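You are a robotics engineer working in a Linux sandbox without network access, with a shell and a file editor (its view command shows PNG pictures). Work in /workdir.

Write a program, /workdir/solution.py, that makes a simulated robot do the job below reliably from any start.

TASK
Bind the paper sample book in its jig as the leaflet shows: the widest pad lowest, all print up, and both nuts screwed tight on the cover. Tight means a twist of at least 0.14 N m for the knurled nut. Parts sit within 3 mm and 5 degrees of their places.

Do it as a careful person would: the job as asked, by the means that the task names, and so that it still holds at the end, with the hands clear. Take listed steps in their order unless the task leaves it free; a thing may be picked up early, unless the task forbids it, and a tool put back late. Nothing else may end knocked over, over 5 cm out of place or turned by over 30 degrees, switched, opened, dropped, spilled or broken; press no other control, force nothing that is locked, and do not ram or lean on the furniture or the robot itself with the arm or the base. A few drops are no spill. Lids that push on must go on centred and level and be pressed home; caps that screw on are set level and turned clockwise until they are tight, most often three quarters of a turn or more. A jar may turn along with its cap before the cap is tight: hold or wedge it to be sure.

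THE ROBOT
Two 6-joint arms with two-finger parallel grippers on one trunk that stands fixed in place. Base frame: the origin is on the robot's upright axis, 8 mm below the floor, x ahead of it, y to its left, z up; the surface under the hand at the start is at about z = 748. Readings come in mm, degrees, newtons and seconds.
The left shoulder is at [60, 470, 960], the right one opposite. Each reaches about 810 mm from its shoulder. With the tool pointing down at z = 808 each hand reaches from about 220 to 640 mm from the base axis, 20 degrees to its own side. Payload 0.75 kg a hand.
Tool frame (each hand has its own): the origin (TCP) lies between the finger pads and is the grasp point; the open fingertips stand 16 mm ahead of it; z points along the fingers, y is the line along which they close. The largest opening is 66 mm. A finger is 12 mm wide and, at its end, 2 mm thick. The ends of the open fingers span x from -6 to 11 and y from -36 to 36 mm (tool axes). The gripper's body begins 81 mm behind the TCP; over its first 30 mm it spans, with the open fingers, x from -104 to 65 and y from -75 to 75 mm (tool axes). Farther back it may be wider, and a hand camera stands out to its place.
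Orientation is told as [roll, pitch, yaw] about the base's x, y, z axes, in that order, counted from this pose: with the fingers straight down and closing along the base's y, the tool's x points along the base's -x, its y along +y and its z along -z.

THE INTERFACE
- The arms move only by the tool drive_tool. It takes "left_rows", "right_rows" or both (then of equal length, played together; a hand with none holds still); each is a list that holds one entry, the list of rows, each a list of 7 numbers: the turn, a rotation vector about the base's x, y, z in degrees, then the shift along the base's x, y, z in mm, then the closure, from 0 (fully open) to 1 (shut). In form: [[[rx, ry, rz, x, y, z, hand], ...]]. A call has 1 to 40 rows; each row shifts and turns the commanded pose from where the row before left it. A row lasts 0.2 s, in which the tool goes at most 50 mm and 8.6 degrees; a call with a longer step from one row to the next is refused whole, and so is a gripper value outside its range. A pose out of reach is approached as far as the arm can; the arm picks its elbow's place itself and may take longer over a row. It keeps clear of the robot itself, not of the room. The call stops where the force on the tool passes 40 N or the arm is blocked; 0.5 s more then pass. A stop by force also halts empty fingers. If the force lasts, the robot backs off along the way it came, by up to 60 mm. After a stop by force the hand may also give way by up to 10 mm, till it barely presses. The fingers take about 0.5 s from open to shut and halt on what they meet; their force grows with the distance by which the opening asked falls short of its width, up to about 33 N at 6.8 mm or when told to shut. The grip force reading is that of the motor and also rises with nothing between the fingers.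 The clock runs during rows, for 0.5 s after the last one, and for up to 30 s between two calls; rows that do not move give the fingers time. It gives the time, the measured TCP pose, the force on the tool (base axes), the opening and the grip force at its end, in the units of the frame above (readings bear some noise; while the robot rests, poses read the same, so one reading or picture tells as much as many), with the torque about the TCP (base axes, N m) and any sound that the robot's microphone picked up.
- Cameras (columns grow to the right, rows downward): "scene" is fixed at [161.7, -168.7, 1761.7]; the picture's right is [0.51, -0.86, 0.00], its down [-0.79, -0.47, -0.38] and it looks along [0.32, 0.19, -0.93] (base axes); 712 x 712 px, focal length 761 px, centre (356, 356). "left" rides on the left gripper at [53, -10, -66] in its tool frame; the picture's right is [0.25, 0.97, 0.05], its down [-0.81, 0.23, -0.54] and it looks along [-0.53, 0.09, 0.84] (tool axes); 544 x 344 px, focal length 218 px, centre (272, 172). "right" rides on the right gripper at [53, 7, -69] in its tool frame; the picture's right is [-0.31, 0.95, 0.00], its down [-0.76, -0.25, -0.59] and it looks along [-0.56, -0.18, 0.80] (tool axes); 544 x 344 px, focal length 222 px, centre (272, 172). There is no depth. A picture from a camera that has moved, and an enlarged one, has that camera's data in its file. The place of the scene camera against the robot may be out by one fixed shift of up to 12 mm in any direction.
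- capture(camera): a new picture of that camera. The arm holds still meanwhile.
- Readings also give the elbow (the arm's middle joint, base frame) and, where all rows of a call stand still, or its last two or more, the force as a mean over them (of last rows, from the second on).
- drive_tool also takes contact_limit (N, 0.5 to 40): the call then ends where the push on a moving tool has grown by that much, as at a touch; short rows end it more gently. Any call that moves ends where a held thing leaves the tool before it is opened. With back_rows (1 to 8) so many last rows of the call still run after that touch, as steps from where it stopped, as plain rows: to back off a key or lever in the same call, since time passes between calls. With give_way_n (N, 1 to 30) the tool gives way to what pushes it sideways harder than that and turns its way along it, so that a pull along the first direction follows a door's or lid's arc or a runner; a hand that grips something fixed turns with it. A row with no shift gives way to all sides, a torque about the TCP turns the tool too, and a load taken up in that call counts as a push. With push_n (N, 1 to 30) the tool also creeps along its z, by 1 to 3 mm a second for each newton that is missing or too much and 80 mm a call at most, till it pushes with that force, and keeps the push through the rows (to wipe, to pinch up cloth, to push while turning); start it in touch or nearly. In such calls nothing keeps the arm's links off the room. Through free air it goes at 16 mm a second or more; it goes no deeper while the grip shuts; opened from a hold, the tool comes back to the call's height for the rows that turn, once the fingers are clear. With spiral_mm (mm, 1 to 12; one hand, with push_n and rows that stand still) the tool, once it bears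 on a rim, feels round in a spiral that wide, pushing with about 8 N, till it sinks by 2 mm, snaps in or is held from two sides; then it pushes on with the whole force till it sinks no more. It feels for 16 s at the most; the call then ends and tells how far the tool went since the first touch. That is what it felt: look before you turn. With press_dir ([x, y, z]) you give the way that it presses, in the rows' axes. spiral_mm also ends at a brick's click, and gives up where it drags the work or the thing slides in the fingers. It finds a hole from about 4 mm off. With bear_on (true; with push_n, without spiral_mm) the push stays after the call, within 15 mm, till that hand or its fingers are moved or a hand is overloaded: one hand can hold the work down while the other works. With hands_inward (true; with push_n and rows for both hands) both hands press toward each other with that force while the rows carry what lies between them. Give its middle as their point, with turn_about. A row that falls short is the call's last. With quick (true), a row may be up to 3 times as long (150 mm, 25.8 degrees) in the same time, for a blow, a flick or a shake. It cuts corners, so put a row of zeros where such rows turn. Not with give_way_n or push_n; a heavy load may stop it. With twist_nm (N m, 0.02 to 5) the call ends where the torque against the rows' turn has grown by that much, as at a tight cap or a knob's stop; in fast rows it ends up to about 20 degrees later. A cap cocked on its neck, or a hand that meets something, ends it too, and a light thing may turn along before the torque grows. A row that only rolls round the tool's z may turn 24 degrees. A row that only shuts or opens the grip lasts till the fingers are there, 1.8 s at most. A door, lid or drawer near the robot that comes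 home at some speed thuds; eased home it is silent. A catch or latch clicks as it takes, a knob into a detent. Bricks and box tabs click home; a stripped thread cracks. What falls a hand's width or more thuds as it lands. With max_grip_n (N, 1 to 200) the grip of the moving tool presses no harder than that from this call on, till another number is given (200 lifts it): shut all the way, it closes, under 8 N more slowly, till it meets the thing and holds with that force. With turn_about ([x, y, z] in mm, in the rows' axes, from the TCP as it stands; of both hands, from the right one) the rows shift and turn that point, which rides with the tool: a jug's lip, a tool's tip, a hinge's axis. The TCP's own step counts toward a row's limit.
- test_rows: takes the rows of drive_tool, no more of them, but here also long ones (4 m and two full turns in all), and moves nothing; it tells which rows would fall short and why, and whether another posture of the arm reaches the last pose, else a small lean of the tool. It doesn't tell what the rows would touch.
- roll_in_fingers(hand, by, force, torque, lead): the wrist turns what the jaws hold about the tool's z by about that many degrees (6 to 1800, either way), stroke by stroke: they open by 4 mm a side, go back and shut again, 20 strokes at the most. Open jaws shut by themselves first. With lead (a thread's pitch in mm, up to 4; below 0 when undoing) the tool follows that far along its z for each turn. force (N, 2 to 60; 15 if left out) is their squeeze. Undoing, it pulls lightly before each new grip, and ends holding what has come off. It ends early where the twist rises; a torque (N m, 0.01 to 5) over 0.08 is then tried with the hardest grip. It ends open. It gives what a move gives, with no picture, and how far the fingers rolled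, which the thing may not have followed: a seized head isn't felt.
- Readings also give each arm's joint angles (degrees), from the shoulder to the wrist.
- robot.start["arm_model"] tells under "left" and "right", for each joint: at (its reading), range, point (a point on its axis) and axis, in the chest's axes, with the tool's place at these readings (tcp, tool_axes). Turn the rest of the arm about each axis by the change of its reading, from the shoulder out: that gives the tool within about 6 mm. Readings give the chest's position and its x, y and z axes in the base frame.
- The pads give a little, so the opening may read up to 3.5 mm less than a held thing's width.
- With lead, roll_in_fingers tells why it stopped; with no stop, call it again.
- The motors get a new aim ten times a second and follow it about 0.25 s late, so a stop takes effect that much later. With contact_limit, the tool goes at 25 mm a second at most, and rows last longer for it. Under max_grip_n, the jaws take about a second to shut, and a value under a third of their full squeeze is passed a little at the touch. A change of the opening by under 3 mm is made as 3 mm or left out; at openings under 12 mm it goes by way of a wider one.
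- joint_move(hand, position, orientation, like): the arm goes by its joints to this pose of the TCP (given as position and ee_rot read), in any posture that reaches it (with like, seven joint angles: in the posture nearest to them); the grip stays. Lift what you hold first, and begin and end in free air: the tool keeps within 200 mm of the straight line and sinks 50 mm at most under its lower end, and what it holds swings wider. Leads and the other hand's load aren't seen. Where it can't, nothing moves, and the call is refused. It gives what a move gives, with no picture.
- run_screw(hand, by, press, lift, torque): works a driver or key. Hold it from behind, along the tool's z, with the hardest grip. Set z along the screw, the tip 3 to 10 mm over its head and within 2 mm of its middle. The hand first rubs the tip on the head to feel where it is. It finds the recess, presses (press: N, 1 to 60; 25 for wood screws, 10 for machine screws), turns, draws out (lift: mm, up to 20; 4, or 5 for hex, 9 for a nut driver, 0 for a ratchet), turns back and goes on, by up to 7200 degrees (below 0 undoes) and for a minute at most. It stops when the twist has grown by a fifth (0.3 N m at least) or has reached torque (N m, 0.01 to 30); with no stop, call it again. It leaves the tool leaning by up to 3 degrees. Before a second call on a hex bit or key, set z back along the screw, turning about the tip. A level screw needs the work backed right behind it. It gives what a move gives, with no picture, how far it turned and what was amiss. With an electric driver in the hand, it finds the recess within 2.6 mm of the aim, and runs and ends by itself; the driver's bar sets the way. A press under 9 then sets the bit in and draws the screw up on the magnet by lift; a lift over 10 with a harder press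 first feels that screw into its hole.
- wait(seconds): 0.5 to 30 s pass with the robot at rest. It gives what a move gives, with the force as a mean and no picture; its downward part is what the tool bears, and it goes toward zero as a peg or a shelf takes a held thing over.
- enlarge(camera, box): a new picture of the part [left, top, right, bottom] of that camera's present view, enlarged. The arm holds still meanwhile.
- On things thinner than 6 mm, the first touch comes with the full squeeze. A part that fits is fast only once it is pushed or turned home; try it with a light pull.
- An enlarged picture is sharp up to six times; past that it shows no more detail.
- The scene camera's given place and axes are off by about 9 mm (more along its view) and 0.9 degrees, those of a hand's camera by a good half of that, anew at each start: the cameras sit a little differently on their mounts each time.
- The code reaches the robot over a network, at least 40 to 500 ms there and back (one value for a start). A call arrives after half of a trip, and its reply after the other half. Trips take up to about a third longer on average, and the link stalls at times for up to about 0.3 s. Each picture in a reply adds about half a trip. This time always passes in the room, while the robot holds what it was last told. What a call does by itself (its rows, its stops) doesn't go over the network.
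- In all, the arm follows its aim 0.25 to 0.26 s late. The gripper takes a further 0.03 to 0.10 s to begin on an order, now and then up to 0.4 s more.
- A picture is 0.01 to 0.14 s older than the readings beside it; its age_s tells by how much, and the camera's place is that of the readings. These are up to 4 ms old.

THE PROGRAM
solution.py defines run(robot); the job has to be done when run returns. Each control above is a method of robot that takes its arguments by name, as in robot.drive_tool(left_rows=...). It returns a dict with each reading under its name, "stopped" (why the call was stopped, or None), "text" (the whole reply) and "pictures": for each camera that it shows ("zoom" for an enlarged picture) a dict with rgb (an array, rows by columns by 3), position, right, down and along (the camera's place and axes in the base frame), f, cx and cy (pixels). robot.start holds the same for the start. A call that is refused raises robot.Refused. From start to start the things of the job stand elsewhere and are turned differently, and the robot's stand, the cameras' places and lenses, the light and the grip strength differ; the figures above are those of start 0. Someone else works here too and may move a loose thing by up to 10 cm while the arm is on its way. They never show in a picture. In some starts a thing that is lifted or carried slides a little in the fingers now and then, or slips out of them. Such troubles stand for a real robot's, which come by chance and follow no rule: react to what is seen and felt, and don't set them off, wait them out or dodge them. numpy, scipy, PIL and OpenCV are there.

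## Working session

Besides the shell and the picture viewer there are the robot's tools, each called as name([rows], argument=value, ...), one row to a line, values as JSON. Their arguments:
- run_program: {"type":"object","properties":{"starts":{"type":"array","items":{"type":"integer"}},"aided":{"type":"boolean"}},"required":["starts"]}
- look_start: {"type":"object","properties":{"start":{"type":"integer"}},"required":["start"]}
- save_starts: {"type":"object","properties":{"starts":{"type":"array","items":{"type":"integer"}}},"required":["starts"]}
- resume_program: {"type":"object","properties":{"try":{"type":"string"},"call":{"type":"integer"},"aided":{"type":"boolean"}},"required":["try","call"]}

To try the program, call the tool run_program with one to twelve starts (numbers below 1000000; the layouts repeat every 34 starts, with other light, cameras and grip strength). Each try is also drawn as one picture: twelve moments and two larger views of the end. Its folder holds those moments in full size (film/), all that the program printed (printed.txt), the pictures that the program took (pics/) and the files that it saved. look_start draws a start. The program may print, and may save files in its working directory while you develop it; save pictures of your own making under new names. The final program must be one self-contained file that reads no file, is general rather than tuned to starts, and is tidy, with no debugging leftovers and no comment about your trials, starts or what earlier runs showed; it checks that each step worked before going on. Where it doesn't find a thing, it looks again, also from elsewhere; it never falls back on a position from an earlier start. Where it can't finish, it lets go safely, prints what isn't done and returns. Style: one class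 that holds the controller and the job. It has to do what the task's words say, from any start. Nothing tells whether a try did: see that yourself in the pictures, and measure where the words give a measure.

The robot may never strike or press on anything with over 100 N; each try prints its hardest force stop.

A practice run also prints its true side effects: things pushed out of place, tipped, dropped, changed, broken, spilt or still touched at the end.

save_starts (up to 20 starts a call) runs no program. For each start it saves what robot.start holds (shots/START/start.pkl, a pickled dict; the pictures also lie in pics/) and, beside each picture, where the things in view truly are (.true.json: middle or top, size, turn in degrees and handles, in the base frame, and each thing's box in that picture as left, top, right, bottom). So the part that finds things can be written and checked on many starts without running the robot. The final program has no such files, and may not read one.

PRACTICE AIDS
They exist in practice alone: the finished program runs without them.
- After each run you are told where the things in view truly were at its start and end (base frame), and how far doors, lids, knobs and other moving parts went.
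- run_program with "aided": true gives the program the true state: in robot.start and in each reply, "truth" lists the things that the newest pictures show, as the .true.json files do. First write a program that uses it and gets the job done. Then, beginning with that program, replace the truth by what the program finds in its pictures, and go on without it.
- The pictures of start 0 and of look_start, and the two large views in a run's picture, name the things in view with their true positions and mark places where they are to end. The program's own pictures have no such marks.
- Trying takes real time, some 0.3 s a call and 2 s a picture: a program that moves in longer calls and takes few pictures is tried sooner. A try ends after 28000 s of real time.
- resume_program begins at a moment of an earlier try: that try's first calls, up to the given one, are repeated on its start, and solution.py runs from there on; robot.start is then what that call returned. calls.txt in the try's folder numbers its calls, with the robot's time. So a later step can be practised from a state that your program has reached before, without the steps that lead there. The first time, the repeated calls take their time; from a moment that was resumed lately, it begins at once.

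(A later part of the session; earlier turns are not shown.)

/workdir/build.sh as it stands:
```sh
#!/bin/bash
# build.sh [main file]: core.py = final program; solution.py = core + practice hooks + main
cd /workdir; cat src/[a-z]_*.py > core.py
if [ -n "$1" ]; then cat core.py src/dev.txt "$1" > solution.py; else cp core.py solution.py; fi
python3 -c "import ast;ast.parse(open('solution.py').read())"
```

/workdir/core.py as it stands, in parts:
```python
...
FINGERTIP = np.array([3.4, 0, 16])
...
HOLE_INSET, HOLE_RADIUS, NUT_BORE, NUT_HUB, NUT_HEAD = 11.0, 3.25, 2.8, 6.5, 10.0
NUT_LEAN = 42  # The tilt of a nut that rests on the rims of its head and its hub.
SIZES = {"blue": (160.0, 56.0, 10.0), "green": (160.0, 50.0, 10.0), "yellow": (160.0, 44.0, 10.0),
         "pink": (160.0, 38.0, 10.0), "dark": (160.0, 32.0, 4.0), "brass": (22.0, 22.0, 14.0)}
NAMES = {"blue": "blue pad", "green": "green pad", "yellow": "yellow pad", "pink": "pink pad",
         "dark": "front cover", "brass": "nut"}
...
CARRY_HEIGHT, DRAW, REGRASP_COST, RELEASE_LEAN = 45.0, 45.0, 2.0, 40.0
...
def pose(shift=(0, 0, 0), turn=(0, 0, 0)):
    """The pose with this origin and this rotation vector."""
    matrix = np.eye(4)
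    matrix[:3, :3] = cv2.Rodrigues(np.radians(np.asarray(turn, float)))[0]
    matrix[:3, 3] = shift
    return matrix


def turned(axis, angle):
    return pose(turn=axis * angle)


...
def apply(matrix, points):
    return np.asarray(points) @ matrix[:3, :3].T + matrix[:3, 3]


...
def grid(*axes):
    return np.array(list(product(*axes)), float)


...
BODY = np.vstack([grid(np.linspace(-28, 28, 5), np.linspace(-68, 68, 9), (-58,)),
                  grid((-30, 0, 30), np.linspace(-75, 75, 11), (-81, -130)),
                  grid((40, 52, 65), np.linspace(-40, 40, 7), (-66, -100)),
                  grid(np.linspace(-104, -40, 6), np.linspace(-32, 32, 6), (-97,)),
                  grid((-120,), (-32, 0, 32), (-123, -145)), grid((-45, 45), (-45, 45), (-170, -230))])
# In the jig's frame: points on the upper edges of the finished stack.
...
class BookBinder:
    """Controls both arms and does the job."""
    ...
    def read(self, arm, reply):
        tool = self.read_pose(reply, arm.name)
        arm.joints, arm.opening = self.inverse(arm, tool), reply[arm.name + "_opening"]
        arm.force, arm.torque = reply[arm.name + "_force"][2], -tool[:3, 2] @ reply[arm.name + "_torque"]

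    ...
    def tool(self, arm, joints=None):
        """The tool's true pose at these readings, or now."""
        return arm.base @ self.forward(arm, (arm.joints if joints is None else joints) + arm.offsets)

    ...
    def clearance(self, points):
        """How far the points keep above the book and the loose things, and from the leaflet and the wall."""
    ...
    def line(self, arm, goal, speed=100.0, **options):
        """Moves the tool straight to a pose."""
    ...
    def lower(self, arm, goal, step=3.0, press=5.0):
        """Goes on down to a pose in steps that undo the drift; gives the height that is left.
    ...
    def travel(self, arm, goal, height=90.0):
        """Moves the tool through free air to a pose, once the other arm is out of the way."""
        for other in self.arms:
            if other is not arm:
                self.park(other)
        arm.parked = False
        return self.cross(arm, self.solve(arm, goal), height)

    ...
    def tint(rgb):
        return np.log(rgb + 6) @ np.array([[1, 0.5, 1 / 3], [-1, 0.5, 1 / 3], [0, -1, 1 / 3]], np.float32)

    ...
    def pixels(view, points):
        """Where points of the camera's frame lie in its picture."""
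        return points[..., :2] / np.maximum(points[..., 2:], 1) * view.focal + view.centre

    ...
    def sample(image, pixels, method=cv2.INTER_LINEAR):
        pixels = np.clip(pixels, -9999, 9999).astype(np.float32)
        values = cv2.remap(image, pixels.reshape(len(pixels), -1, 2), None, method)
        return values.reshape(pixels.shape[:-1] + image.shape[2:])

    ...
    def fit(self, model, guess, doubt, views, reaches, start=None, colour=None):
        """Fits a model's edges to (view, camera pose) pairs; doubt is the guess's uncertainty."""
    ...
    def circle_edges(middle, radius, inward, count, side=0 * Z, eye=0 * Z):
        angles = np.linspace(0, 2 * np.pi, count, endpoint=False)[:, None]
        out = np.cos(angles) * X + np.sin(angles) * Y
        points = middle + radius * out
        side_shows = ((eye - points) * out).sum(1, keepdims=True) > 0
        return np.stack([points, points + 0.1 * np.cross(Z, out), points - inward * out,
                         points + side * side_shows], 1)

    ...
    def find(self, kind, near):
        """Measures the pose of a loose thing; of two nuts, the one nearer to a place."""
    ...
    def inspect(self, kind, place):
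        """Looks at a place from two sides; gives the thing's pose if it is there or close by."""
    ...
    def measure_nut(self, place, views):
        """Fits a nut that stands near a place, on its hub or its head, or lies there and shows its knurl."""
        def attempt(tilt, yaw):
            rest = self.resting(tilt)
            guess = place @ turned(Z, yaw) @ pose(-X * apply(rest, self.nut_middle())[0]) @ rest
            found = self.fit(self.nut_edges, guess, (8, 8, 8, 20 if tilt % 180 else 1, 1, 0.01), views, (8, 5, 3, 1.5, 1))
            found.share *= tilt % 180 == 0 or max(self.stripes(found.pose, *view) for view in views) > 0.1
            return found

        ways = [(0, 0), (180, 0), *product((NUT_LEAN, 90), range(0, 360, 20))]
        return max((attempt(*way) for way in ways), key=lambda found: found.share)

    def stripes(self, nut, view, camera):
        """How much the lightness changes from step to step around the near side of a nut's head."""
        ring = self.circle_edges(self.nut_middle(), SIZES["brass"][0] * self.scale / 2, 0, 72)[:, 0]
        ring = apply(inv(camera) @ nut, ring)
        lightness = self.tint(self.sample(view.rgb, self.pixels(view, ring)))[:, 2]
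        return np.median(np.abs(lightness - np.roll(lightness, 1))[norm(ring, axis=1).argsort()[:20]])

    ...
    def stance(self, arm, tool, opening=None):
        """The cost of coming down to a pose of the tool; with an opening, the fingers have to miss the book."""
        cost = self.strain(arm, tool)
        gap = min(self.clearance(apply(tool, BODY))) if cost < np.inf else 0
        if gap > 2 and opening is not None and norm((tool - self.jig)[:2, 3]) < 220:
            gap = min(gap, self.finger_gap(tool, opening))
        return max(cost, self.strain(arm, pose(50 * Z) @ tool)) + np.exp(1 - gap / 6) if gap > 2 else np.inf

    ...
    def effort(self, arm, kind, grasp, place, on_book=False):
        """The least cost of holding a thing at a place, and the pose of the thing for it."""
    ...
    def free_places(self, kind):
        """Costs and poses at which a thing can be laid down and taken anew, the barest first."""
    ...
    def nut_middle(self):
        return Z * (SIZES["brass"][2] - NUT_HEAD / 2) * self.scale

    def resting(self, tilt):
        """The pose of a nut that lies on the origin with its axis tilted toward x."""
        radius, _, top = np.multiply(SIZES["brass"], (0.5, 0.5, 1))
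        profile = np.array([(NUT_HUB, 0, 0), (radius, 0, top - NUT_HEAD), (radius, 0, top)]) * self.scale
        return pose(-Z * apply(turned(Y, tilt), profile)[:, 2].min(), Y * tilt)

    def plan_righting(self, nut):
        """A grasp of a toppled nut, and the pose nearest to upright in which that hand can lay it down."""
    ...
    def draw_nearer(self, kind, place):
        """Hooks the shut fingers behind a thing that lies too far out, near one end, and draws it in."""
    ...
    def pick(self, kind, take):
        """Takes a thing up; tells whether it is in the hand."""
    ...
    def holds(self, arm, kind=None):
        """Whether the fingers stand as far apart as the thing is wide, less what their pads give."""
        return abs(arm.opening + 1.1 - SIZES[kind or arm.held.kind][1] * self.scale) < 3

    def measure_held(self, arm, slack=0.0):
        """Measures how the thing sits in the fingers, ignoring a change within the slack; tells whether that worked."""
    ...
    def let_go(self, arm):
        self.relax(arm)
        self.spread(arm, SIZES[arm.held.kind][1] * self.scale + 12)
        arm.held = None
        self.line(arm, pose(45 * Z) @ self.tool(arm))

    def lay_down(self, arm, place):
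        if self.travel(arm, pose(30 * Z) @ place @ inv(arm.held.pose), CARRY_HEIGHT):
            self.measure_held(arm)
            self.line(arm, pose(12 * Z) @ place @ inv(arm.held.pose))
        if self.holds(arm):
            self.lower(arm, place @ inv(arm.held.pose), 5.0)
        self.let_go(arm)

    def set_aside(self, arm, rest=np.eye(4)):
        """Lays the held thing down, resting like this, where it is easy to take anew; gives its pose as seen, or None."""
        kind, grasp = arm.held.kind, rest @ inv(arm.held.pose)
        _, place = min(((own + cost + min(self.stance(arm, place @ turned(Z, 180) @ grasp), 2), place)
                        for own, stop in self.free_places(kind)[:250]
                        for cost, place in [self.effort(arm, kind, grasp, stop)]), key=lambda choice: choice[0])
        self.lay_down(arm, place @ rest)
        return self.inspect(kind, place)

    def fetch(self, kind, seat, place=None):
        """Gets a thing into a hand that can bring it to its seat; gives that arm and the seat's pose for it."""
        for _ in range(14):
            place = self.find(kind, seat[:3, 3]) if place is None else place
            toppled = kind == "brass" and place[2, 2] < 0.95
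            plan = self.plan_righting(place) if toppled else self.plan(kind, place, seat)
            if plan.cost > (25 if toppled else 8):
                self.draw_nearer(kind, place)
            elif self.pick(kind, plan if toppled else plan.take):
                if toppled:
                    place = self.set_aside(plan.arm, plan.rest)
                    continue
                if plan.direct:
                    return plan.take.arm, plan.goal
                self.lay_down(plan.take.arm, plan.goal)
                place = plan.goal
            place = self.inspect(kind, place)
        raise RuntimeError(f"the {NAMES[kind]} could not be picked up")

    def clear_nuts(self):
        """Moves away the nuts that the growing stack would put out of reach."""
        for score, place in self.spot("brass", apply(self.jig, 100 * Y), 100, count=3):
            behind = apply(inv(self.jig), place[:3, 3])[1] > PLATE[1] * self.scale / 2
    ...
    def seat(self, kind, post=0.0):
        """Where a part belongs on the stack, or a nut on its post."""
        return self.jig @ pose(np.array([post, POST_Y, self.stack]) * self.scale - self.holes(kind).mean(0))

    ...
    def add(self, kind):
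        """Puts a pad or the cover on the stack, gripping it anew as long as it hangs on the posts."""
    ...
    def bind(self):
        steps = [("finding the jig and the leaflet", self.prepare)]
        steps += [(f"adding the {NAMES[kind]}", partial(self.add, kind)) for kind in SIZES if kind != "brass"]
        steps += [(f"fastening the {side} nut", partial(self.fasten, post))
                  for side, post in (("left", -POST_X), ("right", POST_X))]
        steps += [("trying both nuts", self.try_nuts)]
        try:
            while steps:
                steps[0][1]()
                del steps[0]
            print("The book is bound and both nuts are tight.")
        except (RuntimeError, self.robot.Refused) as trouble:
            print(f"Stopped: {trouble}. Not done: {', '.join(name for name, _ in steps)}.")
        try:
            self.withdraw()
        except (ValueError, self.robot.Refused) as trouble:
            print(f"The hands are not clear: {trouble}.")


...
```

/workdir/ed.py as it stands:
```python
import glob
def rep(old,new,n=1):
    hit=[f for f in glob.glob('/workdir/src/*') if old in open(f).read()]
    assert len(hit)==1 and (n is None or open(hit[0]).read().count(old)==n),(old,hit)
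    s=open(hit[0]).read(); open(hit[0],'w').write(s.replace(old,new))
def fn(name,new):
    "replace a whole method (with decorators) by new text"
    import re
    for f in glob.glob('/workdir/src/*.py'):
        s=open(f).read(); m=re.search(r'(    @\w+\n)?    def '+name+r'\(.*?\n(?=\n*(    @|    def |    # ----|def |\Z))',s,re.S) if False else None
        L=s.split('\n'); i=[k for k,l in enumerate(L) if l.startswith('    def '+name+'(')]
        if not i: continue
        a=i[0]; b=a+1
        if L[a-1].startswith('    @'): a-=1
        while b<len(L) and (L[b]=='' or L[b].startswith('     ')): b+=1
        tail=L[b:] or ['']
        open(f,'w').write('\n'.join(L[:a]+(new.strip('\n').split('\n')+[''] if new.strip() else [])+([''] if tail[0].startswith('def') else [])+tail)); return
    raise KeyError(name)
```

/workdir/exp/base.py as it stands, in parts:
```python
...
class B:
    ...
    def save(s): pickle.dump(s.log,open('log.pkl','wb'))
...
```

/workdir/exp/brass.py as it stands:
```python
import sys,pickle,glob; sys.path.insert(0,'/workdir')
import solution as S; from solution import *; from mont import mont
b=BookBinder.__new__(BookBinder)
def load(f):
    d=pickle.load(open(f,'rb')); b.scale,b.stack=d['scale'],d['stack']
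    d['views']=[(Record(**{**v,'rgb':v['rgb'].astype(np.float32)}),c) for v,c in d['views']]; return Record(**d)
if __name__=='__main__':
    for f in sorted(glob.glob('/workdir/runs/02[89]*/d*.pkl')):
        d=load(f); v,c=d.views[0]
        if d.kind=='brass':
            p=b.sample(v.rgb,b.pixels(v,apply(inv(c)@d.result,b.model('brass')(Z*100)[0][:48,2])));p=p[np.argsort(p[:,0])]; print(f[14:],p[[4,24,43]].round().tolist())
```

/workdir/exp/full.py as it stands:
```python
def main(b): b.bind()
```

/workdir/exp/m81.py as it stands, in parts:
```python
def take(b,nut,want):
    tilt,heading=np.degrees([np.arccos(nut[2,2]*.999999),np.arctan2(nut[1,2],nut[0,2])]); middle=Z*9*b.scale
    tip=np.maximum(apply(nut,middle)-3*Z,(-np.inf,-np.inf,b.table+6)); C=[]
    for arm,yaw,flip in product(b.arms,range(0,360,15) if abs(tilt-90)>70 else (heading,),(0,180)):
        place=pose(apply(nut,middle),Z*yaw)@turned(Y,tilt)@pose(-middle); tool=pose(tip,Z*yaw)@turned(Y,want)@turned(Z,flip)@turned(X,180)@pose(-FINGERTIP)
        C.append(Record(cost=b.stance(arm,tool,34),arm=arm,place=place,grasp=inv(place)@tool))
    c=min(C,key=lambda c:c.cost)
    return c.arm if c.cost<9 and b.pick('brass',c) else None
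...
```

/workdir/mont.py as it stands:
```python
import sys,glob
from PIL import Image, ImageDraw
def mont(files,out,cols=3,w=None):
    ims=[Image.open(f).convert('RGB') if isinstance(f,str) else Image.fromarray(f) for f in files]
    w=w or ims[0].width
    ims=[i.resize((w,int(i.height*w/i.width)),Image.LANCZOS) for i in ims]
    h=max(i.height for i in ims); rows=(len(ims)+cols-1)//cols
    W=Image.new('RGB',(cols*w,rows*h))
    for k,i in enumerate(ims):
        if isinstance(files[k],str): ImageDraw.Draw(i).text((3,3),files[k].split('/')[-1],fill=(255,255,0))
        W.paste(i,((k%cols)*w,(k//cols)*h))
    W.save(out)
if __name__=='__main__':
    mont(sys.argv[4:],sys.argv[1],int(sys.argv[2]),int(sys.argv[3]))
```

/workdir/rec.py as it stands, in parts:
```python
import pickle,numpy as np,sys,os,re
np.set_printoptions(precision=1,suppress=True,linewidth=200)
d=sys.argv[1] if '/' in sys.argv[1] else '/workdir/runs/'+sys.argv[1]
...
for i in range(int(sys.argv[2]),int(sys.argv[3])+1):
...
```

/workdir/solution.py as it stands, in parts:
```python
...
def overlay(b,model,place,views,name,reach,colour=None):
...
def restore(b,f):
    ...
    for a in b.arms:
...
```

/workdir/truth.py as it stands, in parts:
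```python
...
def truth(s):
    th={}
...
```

View /workdir/pics/a.png

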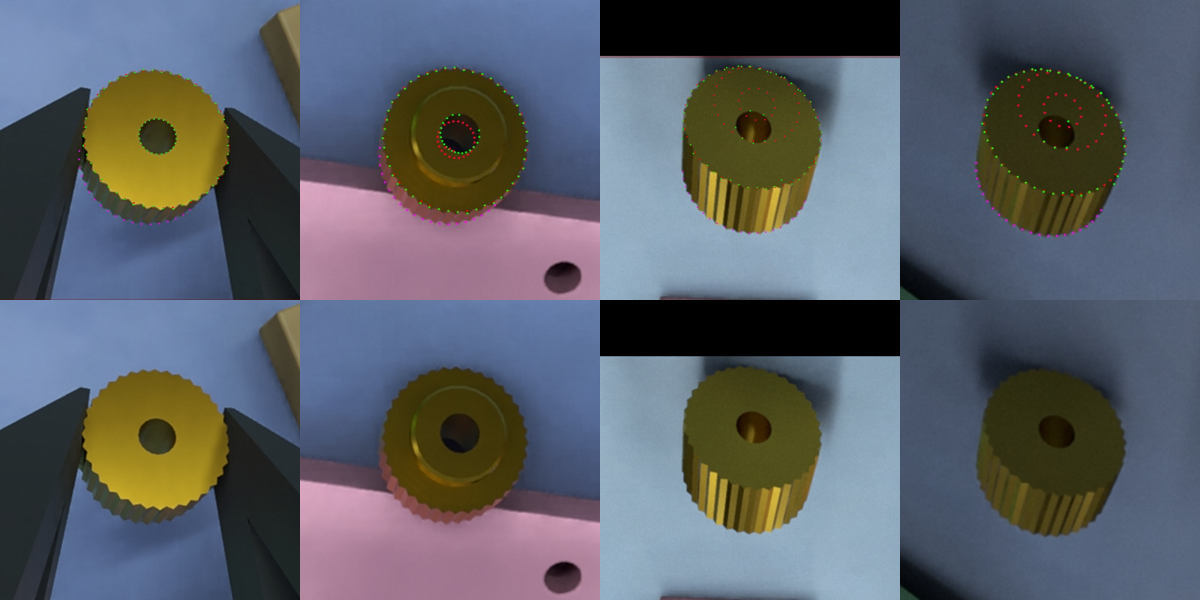

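```bash
cd /workdir && python3 rec.py 048_start212 152 162 | cut -c1-170; cat > exp/nutst4.py <<'E'
from brass import *
S.LOG[0]=open('/dev/null','w'); BookBinder.fit=S._fit
out=[]
for f,c in (('214/d0142',(301.5,189.9)),('216/d0147',(351,162.7))):
    d=load('/workdir/runs/048_start%s_attempt.pkl'%f); z=pickle.load(open(sorted(glob.glob('/workdir/runs/048_start%s/state*'%f[:3]))[0],'rb'))['table']
    r=b.measure_nut(pose((*c,z)),d.views); m=pose(b.nut_middle())
    q=b.fit(b.nut_edges,r.pose@m@turned(X,180)@inv(m),(8,8,8,20,1,.01),d.views,(3,1.5,1))
    print(f,r.share,r.hits,r.pose[:3,2],q.share,q.hits)
    S.overlay(b,b.nut_edges,q.pose,d.views,'/tmp/o.jpg',1); im=Image.open('/tmp/o.jpg'); x=0
    for v,c in d.views:
        p=b.pixels(v,apply(inv(c)@r.pose,Z*8))*2; k=v.focal/apply(inv(c)@r.pose,Z*8)[2]*40
        out.append(np.array(im.crop((x+p[0]-k,p[1]-k,x+p[0]+k,p[1]+k)).resize((300,300)))); x+=2*v.rgb.shape[1]
Image.fromarray(np.hstack(out)).save('/workdir/pics/a.png')
E
PYTHONPATH=$PYTHONPATH:exp python3 exp/nutst4.py
```

```text
152 l 19 [-280.6 -206.9  -27.6] c1.00 [345.4, 145.1, 800.3] F [-9.0, 8.6, 7.1] T [-0.19, -0.61, 0.11] 20.5 23.5 
153 enlarge
154 l 5 [ -3.7   1.3 -19.9] c1.00 [351.5, 141.3, 792.4] F [5.2, -0.3, 18.8] T [-1.12, -2.93, 0.79] 20.5 24.1 
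155 l 3 [-5.3  2.2 -4.8] c1.00 [351.1, 141.9, 792.3] F [4.1, 0.1, 23.8] T [-1.49, -3.98, 0.87] 20.5 24.2 
156 l 3 [12.8 -5.  18.2] c1.00 [351.3, 141.8, 792.4] F [-0.6, 1.3, 10.7] T [-0.6, -1.69, 0.18] 20.5 23.8 
157 l 2 [0. 0. 0.] c0.49 [351.3, 141.8, 792.4] F [0.3, 0.5, 10.4] T [-0.58, -1.58, 0.13] 33.4 0.0 
158 l 6 [ 4.6 -2.4 60.8] c0.49 [349.9, 142.8, 832.3] F [1.4, -0.9, -3.1] T [-0.08, -0.17, 0.04] 33.4 0.0 
159 l 11 [ 7.9 -0.2 79.9] c0.00 [362.0, 138.4, 919.0] F [3.4, -4.9, 0.0] T [0.07, 0.09, 0.0] 66.1 0.1 
160 capture
161 l 10 [36.3  3.6  2.8] c0.00 [396.4, 143.4, 923.9] F [0.5, 0.6, -1.0] T [0.11, 0.06, -0.03] 66.1 0.0 
162 capture
214/d0142 0.8660714285714286 97.0 [-0.17 -0.99 -0.  ] 0.8571428571428571 96.0
216/d0147 0.8493150684931506 124.0 [-0.32 -0.95  0.  ] 0.746268656716418 100.0
```

View /workdir/pics/a.png

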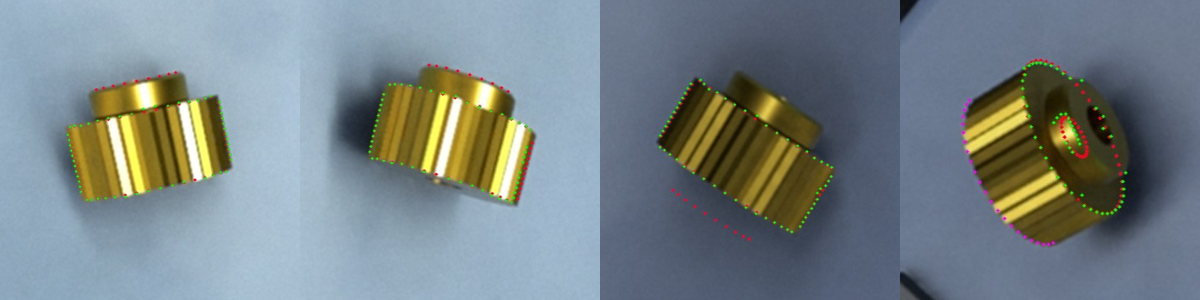

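```bash
cd /workdir && cat > exp/c212.py <<'E'
from brass import *
S.LOG[0]=open('/dev/null','w')
S.restore(b,'/workdir/runs/048_start212/state0138.pkl'); R=pickle.load(open('/workdir/runs/048_start212/rec.pkl','rb')); arm=b.arms[0]
for i in (152,154,155):
    b.read(arm,R[i][2]); T=b.tool(arm)
    print(i,T[:3,3],T[:3,2],'clear',b.clearance(apply(T,BODY)),'stance',b.stance(arm,T),b.stance(arm,pose(-25*Z)@T),'posts in tool',apply(inv(T)@b.jig,np.array([[-55,17,56],[55,17,56]])*b.scale), 'tip h',apply(T,FINGERTIP)[2]-b.table)
E
PYTHONPATH=$PYTHONPATH:exp python3 exp/c212.py
```

```text
152 [348.76 147.02 791.58] [-0.6   0.29 -0.75] clear (np.float64(36.22277191736379), np.float64(102.90527900119403)) stance 0.3718023475388976 0.8028277803654639 posts in tool [[-111.06    8.81 -112.24]
 [-150.74  -85.06 -147.91]] tip h 42.36386967111957
154 [355.08 143.27 783.89] [-0.56  0.27 -0.78] clear (np.float64(-13.056052454621053), np.float64(98.89764672132074)) stance inf inf posts in tool [[-106.29    5.67 -108.01]
 [-144.6   -89.63 -141.29]] tip h 34.02110542739956
155 [354.69 143.89 783.8 ] [-0.56  0.27 -0.78] clear (np.float64(-13.213146776420999), np.float64(99.28875416871065)) stance inf inf posts in tool [[-106.64    6.04 -108.48]
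 [-145.6   -88.98 -141.82]] tip h 33.938123975615326
```

```bash
cd /workdir && python3 - <<'E'
from ed import *
rep('''                  grid((-120,), (-32, 0, 32), (-123, -145)), grid((-45, 45), (-45, 45), (-170, -230))])''',
'''                  *(grid((x,), np.linspace(-32, 32, 5), (z,)) for x, z in ((-115, -108), (-124, -123), (-124, -145))),
                  grid((-45, 45), (-45, 45), (-170, -230))])''')
fn('lay_down','''
    def lay_down(self, arm, place):
        """Lays the held thing down, unless something stops the hand well short of that; tells which."""
        if self.travel(arm, pose(30 * Z) @ place @ inv(arm.held.pose), CARRY_HEIGHT):
            self.measure_held(arm)
        goal = place @ inv(arm.held.pose)
        if self.holds(arm) and self.lower(arm, goal, 5.0) > (7 if arm.held.kind == "brass" else 20):
            self.missed.append(goal)
            self.line(arm, pose(40 * Z) @ self.tool(arm))
            return False
        self.let_go(arm)
        return True
''')
fn('set_aside','''
    def set_aside(self, arm, rest=np.eye(4)):
        """Lays the held thing down, resting like this, where it is easy to take anew; gives its pose as seen."""
        kind, grasp = arm.held.kind, rest @ inv(arm.held.pose)
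        for _ in range(3):
            choices = [(own + cost + min(self.stance(arm, place @ turned(Z, 180) @ grasp), 2), place)
                       for own, stop in self.free_places(kind)[:250]
                       for cost, place in [self.effort(arm, kind, grasp, stop)]]
            cost, place = min(choices, key=lambda choice: choice[0], default=(np.inf, None))
            if cost < np.inf and self.lay_down(arm, place @ rest):
                return self.inspect(kind, place)
        raise RuntimeError(f"there is no place for the {NAMES[kind]}")
''')
fn('fetch','''
    def fetch(self, kind, seat, place=None):
        """Gets a thing into a hand that can bring it to its seat; gives that arm and the seat's pose for it."""
        for _ in range(14):
            place = self.find(kind, seat[:3, 3]) if place is None else place
            toppled = kind == "brass" and place[2, 2] < 0.95
            plan = self.plan_righting(place) if toppled else self.plan(kind, place, seat)
            if plan.cost > (25 if toppled else 8):
                self.draw_nearer(kind, place)
                place = self.inspect(kind, place)
            elif not self.pick(kind, plan if toppled else plan.take):
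                place = self.inspect(kind, place)
            elif toppled:
                place = self.set_aside(plan.arm, plan.rest)
            elif plan.direct:
                return plan.take.arm, plan.goal
            elif self.lay_down(plan.take.arm, plan.goal):
                place = self.inspect(kind, plan.goal)
            else:
                place = self.set_aside(plan.take.arm)
        raise RuntimeError(f"the {NAMES[kind]} could not be picked up")
''')
rep("except (ValueError, self.robot.Refused)","except (RuntimeError, self.robot.Refused)")
rep("max(self.stripes(found.pose, *view) for view in views) > 0.1","self.shows_flank(found.pose, views)")
rep("or lies there and shows its knurl.","or lies there on its side.")
fn('stripes','''
    def shows_flank(self, nut, views):
        """Whether the views show the knurl's stripes on the near side of a nut's head, and brass where its hub is."""
        def near_side(view, camera, middle, radius):
            ring = apply(inv(camera) @ nut, self.circle_edges(middle, radius * self.scale, 0, 72)[:, 0])
            ring = np.roll(ring, 10 - norm(ring, axis=1).argmin(), 0)[:21]
            return self.tint(self.sample(view.rgb, self.pixels(view, ring)))

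        heads = np.array([near_side(*view, self.nut_middle(), SIZES["brass"][0] / 2) for view in views])
        hubs = np.array([near_side(*view, 1.5 * Z, NUT_HUB) for view in views])
        return np.median(np.abs(np.diff(heads[..., 2])), 1).max() > 0.1 and np.median(hubs[..., 1], 1).min() > 0.3
''')
E
./build.sh exp/full.py; cat > exp/nutst2.py <<'E'
from brass import *
S.LOG[0]=open('/dev/null','w'); BookBinder.fit=S._fit
for f in sorted(glob.glob('/workdir/runs/043*/n*.pkl')):
    d=load(f); r=b.measure_nut(d.guess,d.views)
    print(f[14:],d.truth.get('tilt'),'-> %.0f share %.2f'%(np.degrees(np.arccos(r.pose[2,2]*.99999)),r.share),'agree %.2f'%(r.pose[:3,2]@d.near[:3,2]))
for f,c in (('048_start214/d0142',(301.5,189.9)),('048_start216/d0147',(351,162.7)),('047_start201/d0988',(343,-80))):
    d=load('/workdir/runs/%s_attempt.pkl'%f); z=pickle.load(open(sorted(glob.glob('/workdir/runs/%s/state*'%f[:12]))[0],'rb'))['table']
    for o in ((0,0),(3,0),(-3,2),(0,-4)):
        r=b.measure_nut(pose((*np.add(c,o),z)),d.views); print(f,'%.2f'%r.share,r.pose[:3,2],end='; ')
    print()
E
PYTHONPATH=$PYTHONPATH:exp python3 exp/nutst2.py; grep -c "POST None" runs/04[47]_*/log.txt | grep -v ":0"; cat runs/04[47]_*/log.txt | grep -c " POST "; python3 mont.py pics/a.png 8 150 $(ls runs/04[47]_*/*post_none.jpg | head -24)
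```

```text
043_start10/n0142_82.pkl 90 -> 90 share 0.90 agree 0.99
043_start10/n0170_171.pkl 180 -> 179 share 0.98 agree 0.99
043_start10/n0198_98.pkl 90 -> 90 share 0.96 agree 0.99
043_start10/n0224_42.pkl 0 -> 1 share 0.99 agree 0.75
043_start17/n0144_82.pkl 90 -> 90 share 0.96 agree 0.99
043_start4/n0143_82.pkl 90 -> 90 share 0.84 agree 0.99
043_start42/n0150_82.pkl 90 -> 90 share 0.80 agree 0.99
043_start42/n0178_171.pkl 180 -> 180 share 1.00 agree 0.99
048_start214/d0142 0.86 [0.17 0.99 0.  ]; 048_start214/d0142 0.60 [0.17 0.98 0.02]; 048_start214/d0142 0.30 [ 0.05 -0.02 -1.  ]; 048_start214/d0142 0.85 [0.17 0.99 0.  ]; 
048_start216/d0147 0.85 [-0.32 -0.95  0.  ]; 048_start216/d0147 0.44 [-0.38 -0.92  0.  ]; 048_start216/d0147 0.86 [-0.32 -0.95  0.  ]; 048_start216/d0147 0.32 [-0.32 -0.95  0.  ]; 
047_start201/d0988 0.99 [-0.  0. -1.]; 047_start201/d0988 0.86 [0.01 0.01 1.  ]; 047_start201/d0988 0.99 [-0.  0. -1.]; 047_start201/d0988 0.37 [ 0.35 -0.94  0.  ]; 
runs/044_start1/log.txt:5
runs/044_start103/log.txt:4
runs/044_start117/log.txt:3
runs/044_start131/log.txt:4
runs/044_start20/log.txt:4
runs/044_start22/log.txt:3
runs/044_start23/log.txt:4
runs/044_start25/log.txt:5
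runs/044_start30/log.txt:5
runs/044_start33/log.txt:5
runs/044_start42/log.txt:5
runs/044_start9/log.txt:2
runs/047_start20/log.txt:4
runs/047_start200/log.txt:5
runs/047_start201/log.txt:2
runs/047_start202/log.txt:1
runs/047_start203/log.txt:5
runs/047_start204/log.txt:5
runs/047_start205/log.txt:2
runs/047_start206/log.txt:1
runs/047_start208/log.txt:5
runs/047_start209/log.txt:6
runs/047_start23/log.txt:4
runs/047_start42/log.txt:6
297
```

View /workdir/pics/a.png

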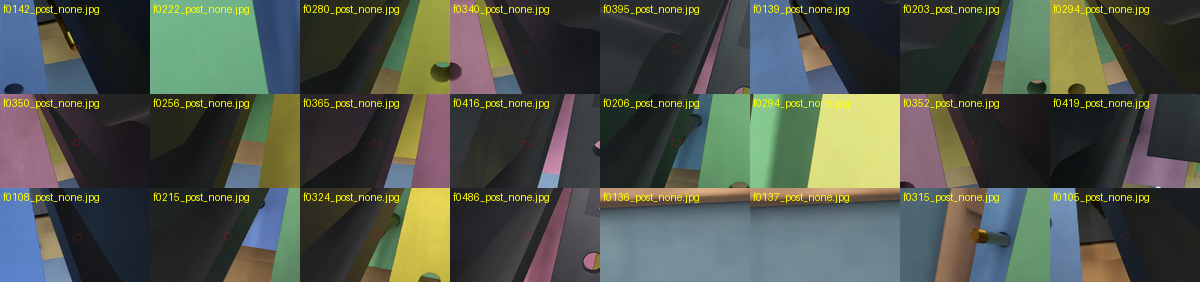

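```bash
cd /workdir && python3 - <<'E'
from ed import *
fn('measure_nut','''
    def measure_nut(self, place, views):
        """Fits a nut that stands near a place, on its hub or its head, or lies there on its side."""
        fits, middle = [], self.nut_middle()
        for _ in range(2):
            for tilt, yaw in [(0, 0), (180, 0), *product((NUT_LEAN, 90), range(0, 360, 20))]:
                rest, lying = self.resting(tilt), tilt % 180 > 0
                guess = place @ turned(Z, yaw) @ pose(-X * apply(rest, middle)[0]) @ rest
                found = self.fit(self.nut_edges, guess, (8, 8, 8, 20 if lying else 1, 1, 0.01), views, (8, 5, 3, 1.5, 1))
                if not lying or self.shows_flank(found.pose, views):
                    fits.append(found)
            best = max(fits, key=lambda found: found.share)
            place = pose((*apply(best.pose, middle)[:2], self.table))
        return best
''')
E
./build.sh exp/full.py; PYTHONPATH=$PYTHONPATH:exp python3 exp/nutst2.py | tail -3; cat exp/plans.py | head -30
```

```text
from lay import *
import time
for s in [int(a) for a in sys.argv[1:]] or range(34):
    b,P=lay(s)
    if not b: continue
    out=[]; t=time.time()
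    for k,place in P:
        b.stack=4+10*list(SIZES).index(k) if k!='brass' else 48
        try: p=b.plan(k,place,b.seat(k,-55*(k=='brass'))); out+=['%s %s %.1f%s'%(k[:2],p.take.arm.name[0],p.cost,'' if p.direct else '*')]*int(p.cost>3.3)
        except ZeroDivisionError as e: out.append(k+' FAIL %s starts %d'%(to_vector(place)[[0,1,5]],sum(o.cost<np.inf for o in b.options(k,place))))
    print(s,'%.0fs'%(time.time()-t),' | '.join(sorted(out)))Traceback (most recent call last):
  File "/workdir/exp/nutst2.py", line 4, in <module>
    d=load(f); r=b.measure_nut(d.guess,d.views)
                 ~~~~~~~~~~~~~^^^^^^^^^^^^^^^^^
  File "/workdir/solution.py", line 910, in measure_nut
    place = pose((*apply(best.pose, middle)[:2], self.table))
                                                 ^^^^^^^^^^
AttributeError: 'BookBinder' object has no attribute 'table'
```

```bash
cd /workdir && ls && wc -l src/* && cat build.sh && cat exp/full.py
```

```text
L
build.sh
core.py
ed.py
eng.py
exp
mont.py
pics
plot.py
rec.py
replay.py
runs
shots
solution.py
src
src_037
src_040
src_044
src_047
start0
summ.py
tools_truth.py
tr.py
truth.py
  141 src/a_head.py
  254 src/b_arm.py
  199 src/c_see.py
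   87 src/d_fit.py
  142 src/dev.txt
  170 src/e_cal.py
  353 src/f_pick.py
  286 src/g_bind.py
   37 src/h_job.py
 1669 total
#!/bin/bash
# build.sh [main file]: core.py = final program; solution.py = core + practice hooks + main
cd /workdir; cat src/[a-z]_*.py > core.py
if [ -n "$1" ]; then cat core.py src/dev.txt "$1" > solution.py; else cp core.py solution.py; fi
python3 -c "import ast;ast.parse(open('solution.py').read())"
def main(b): b.bind()
```

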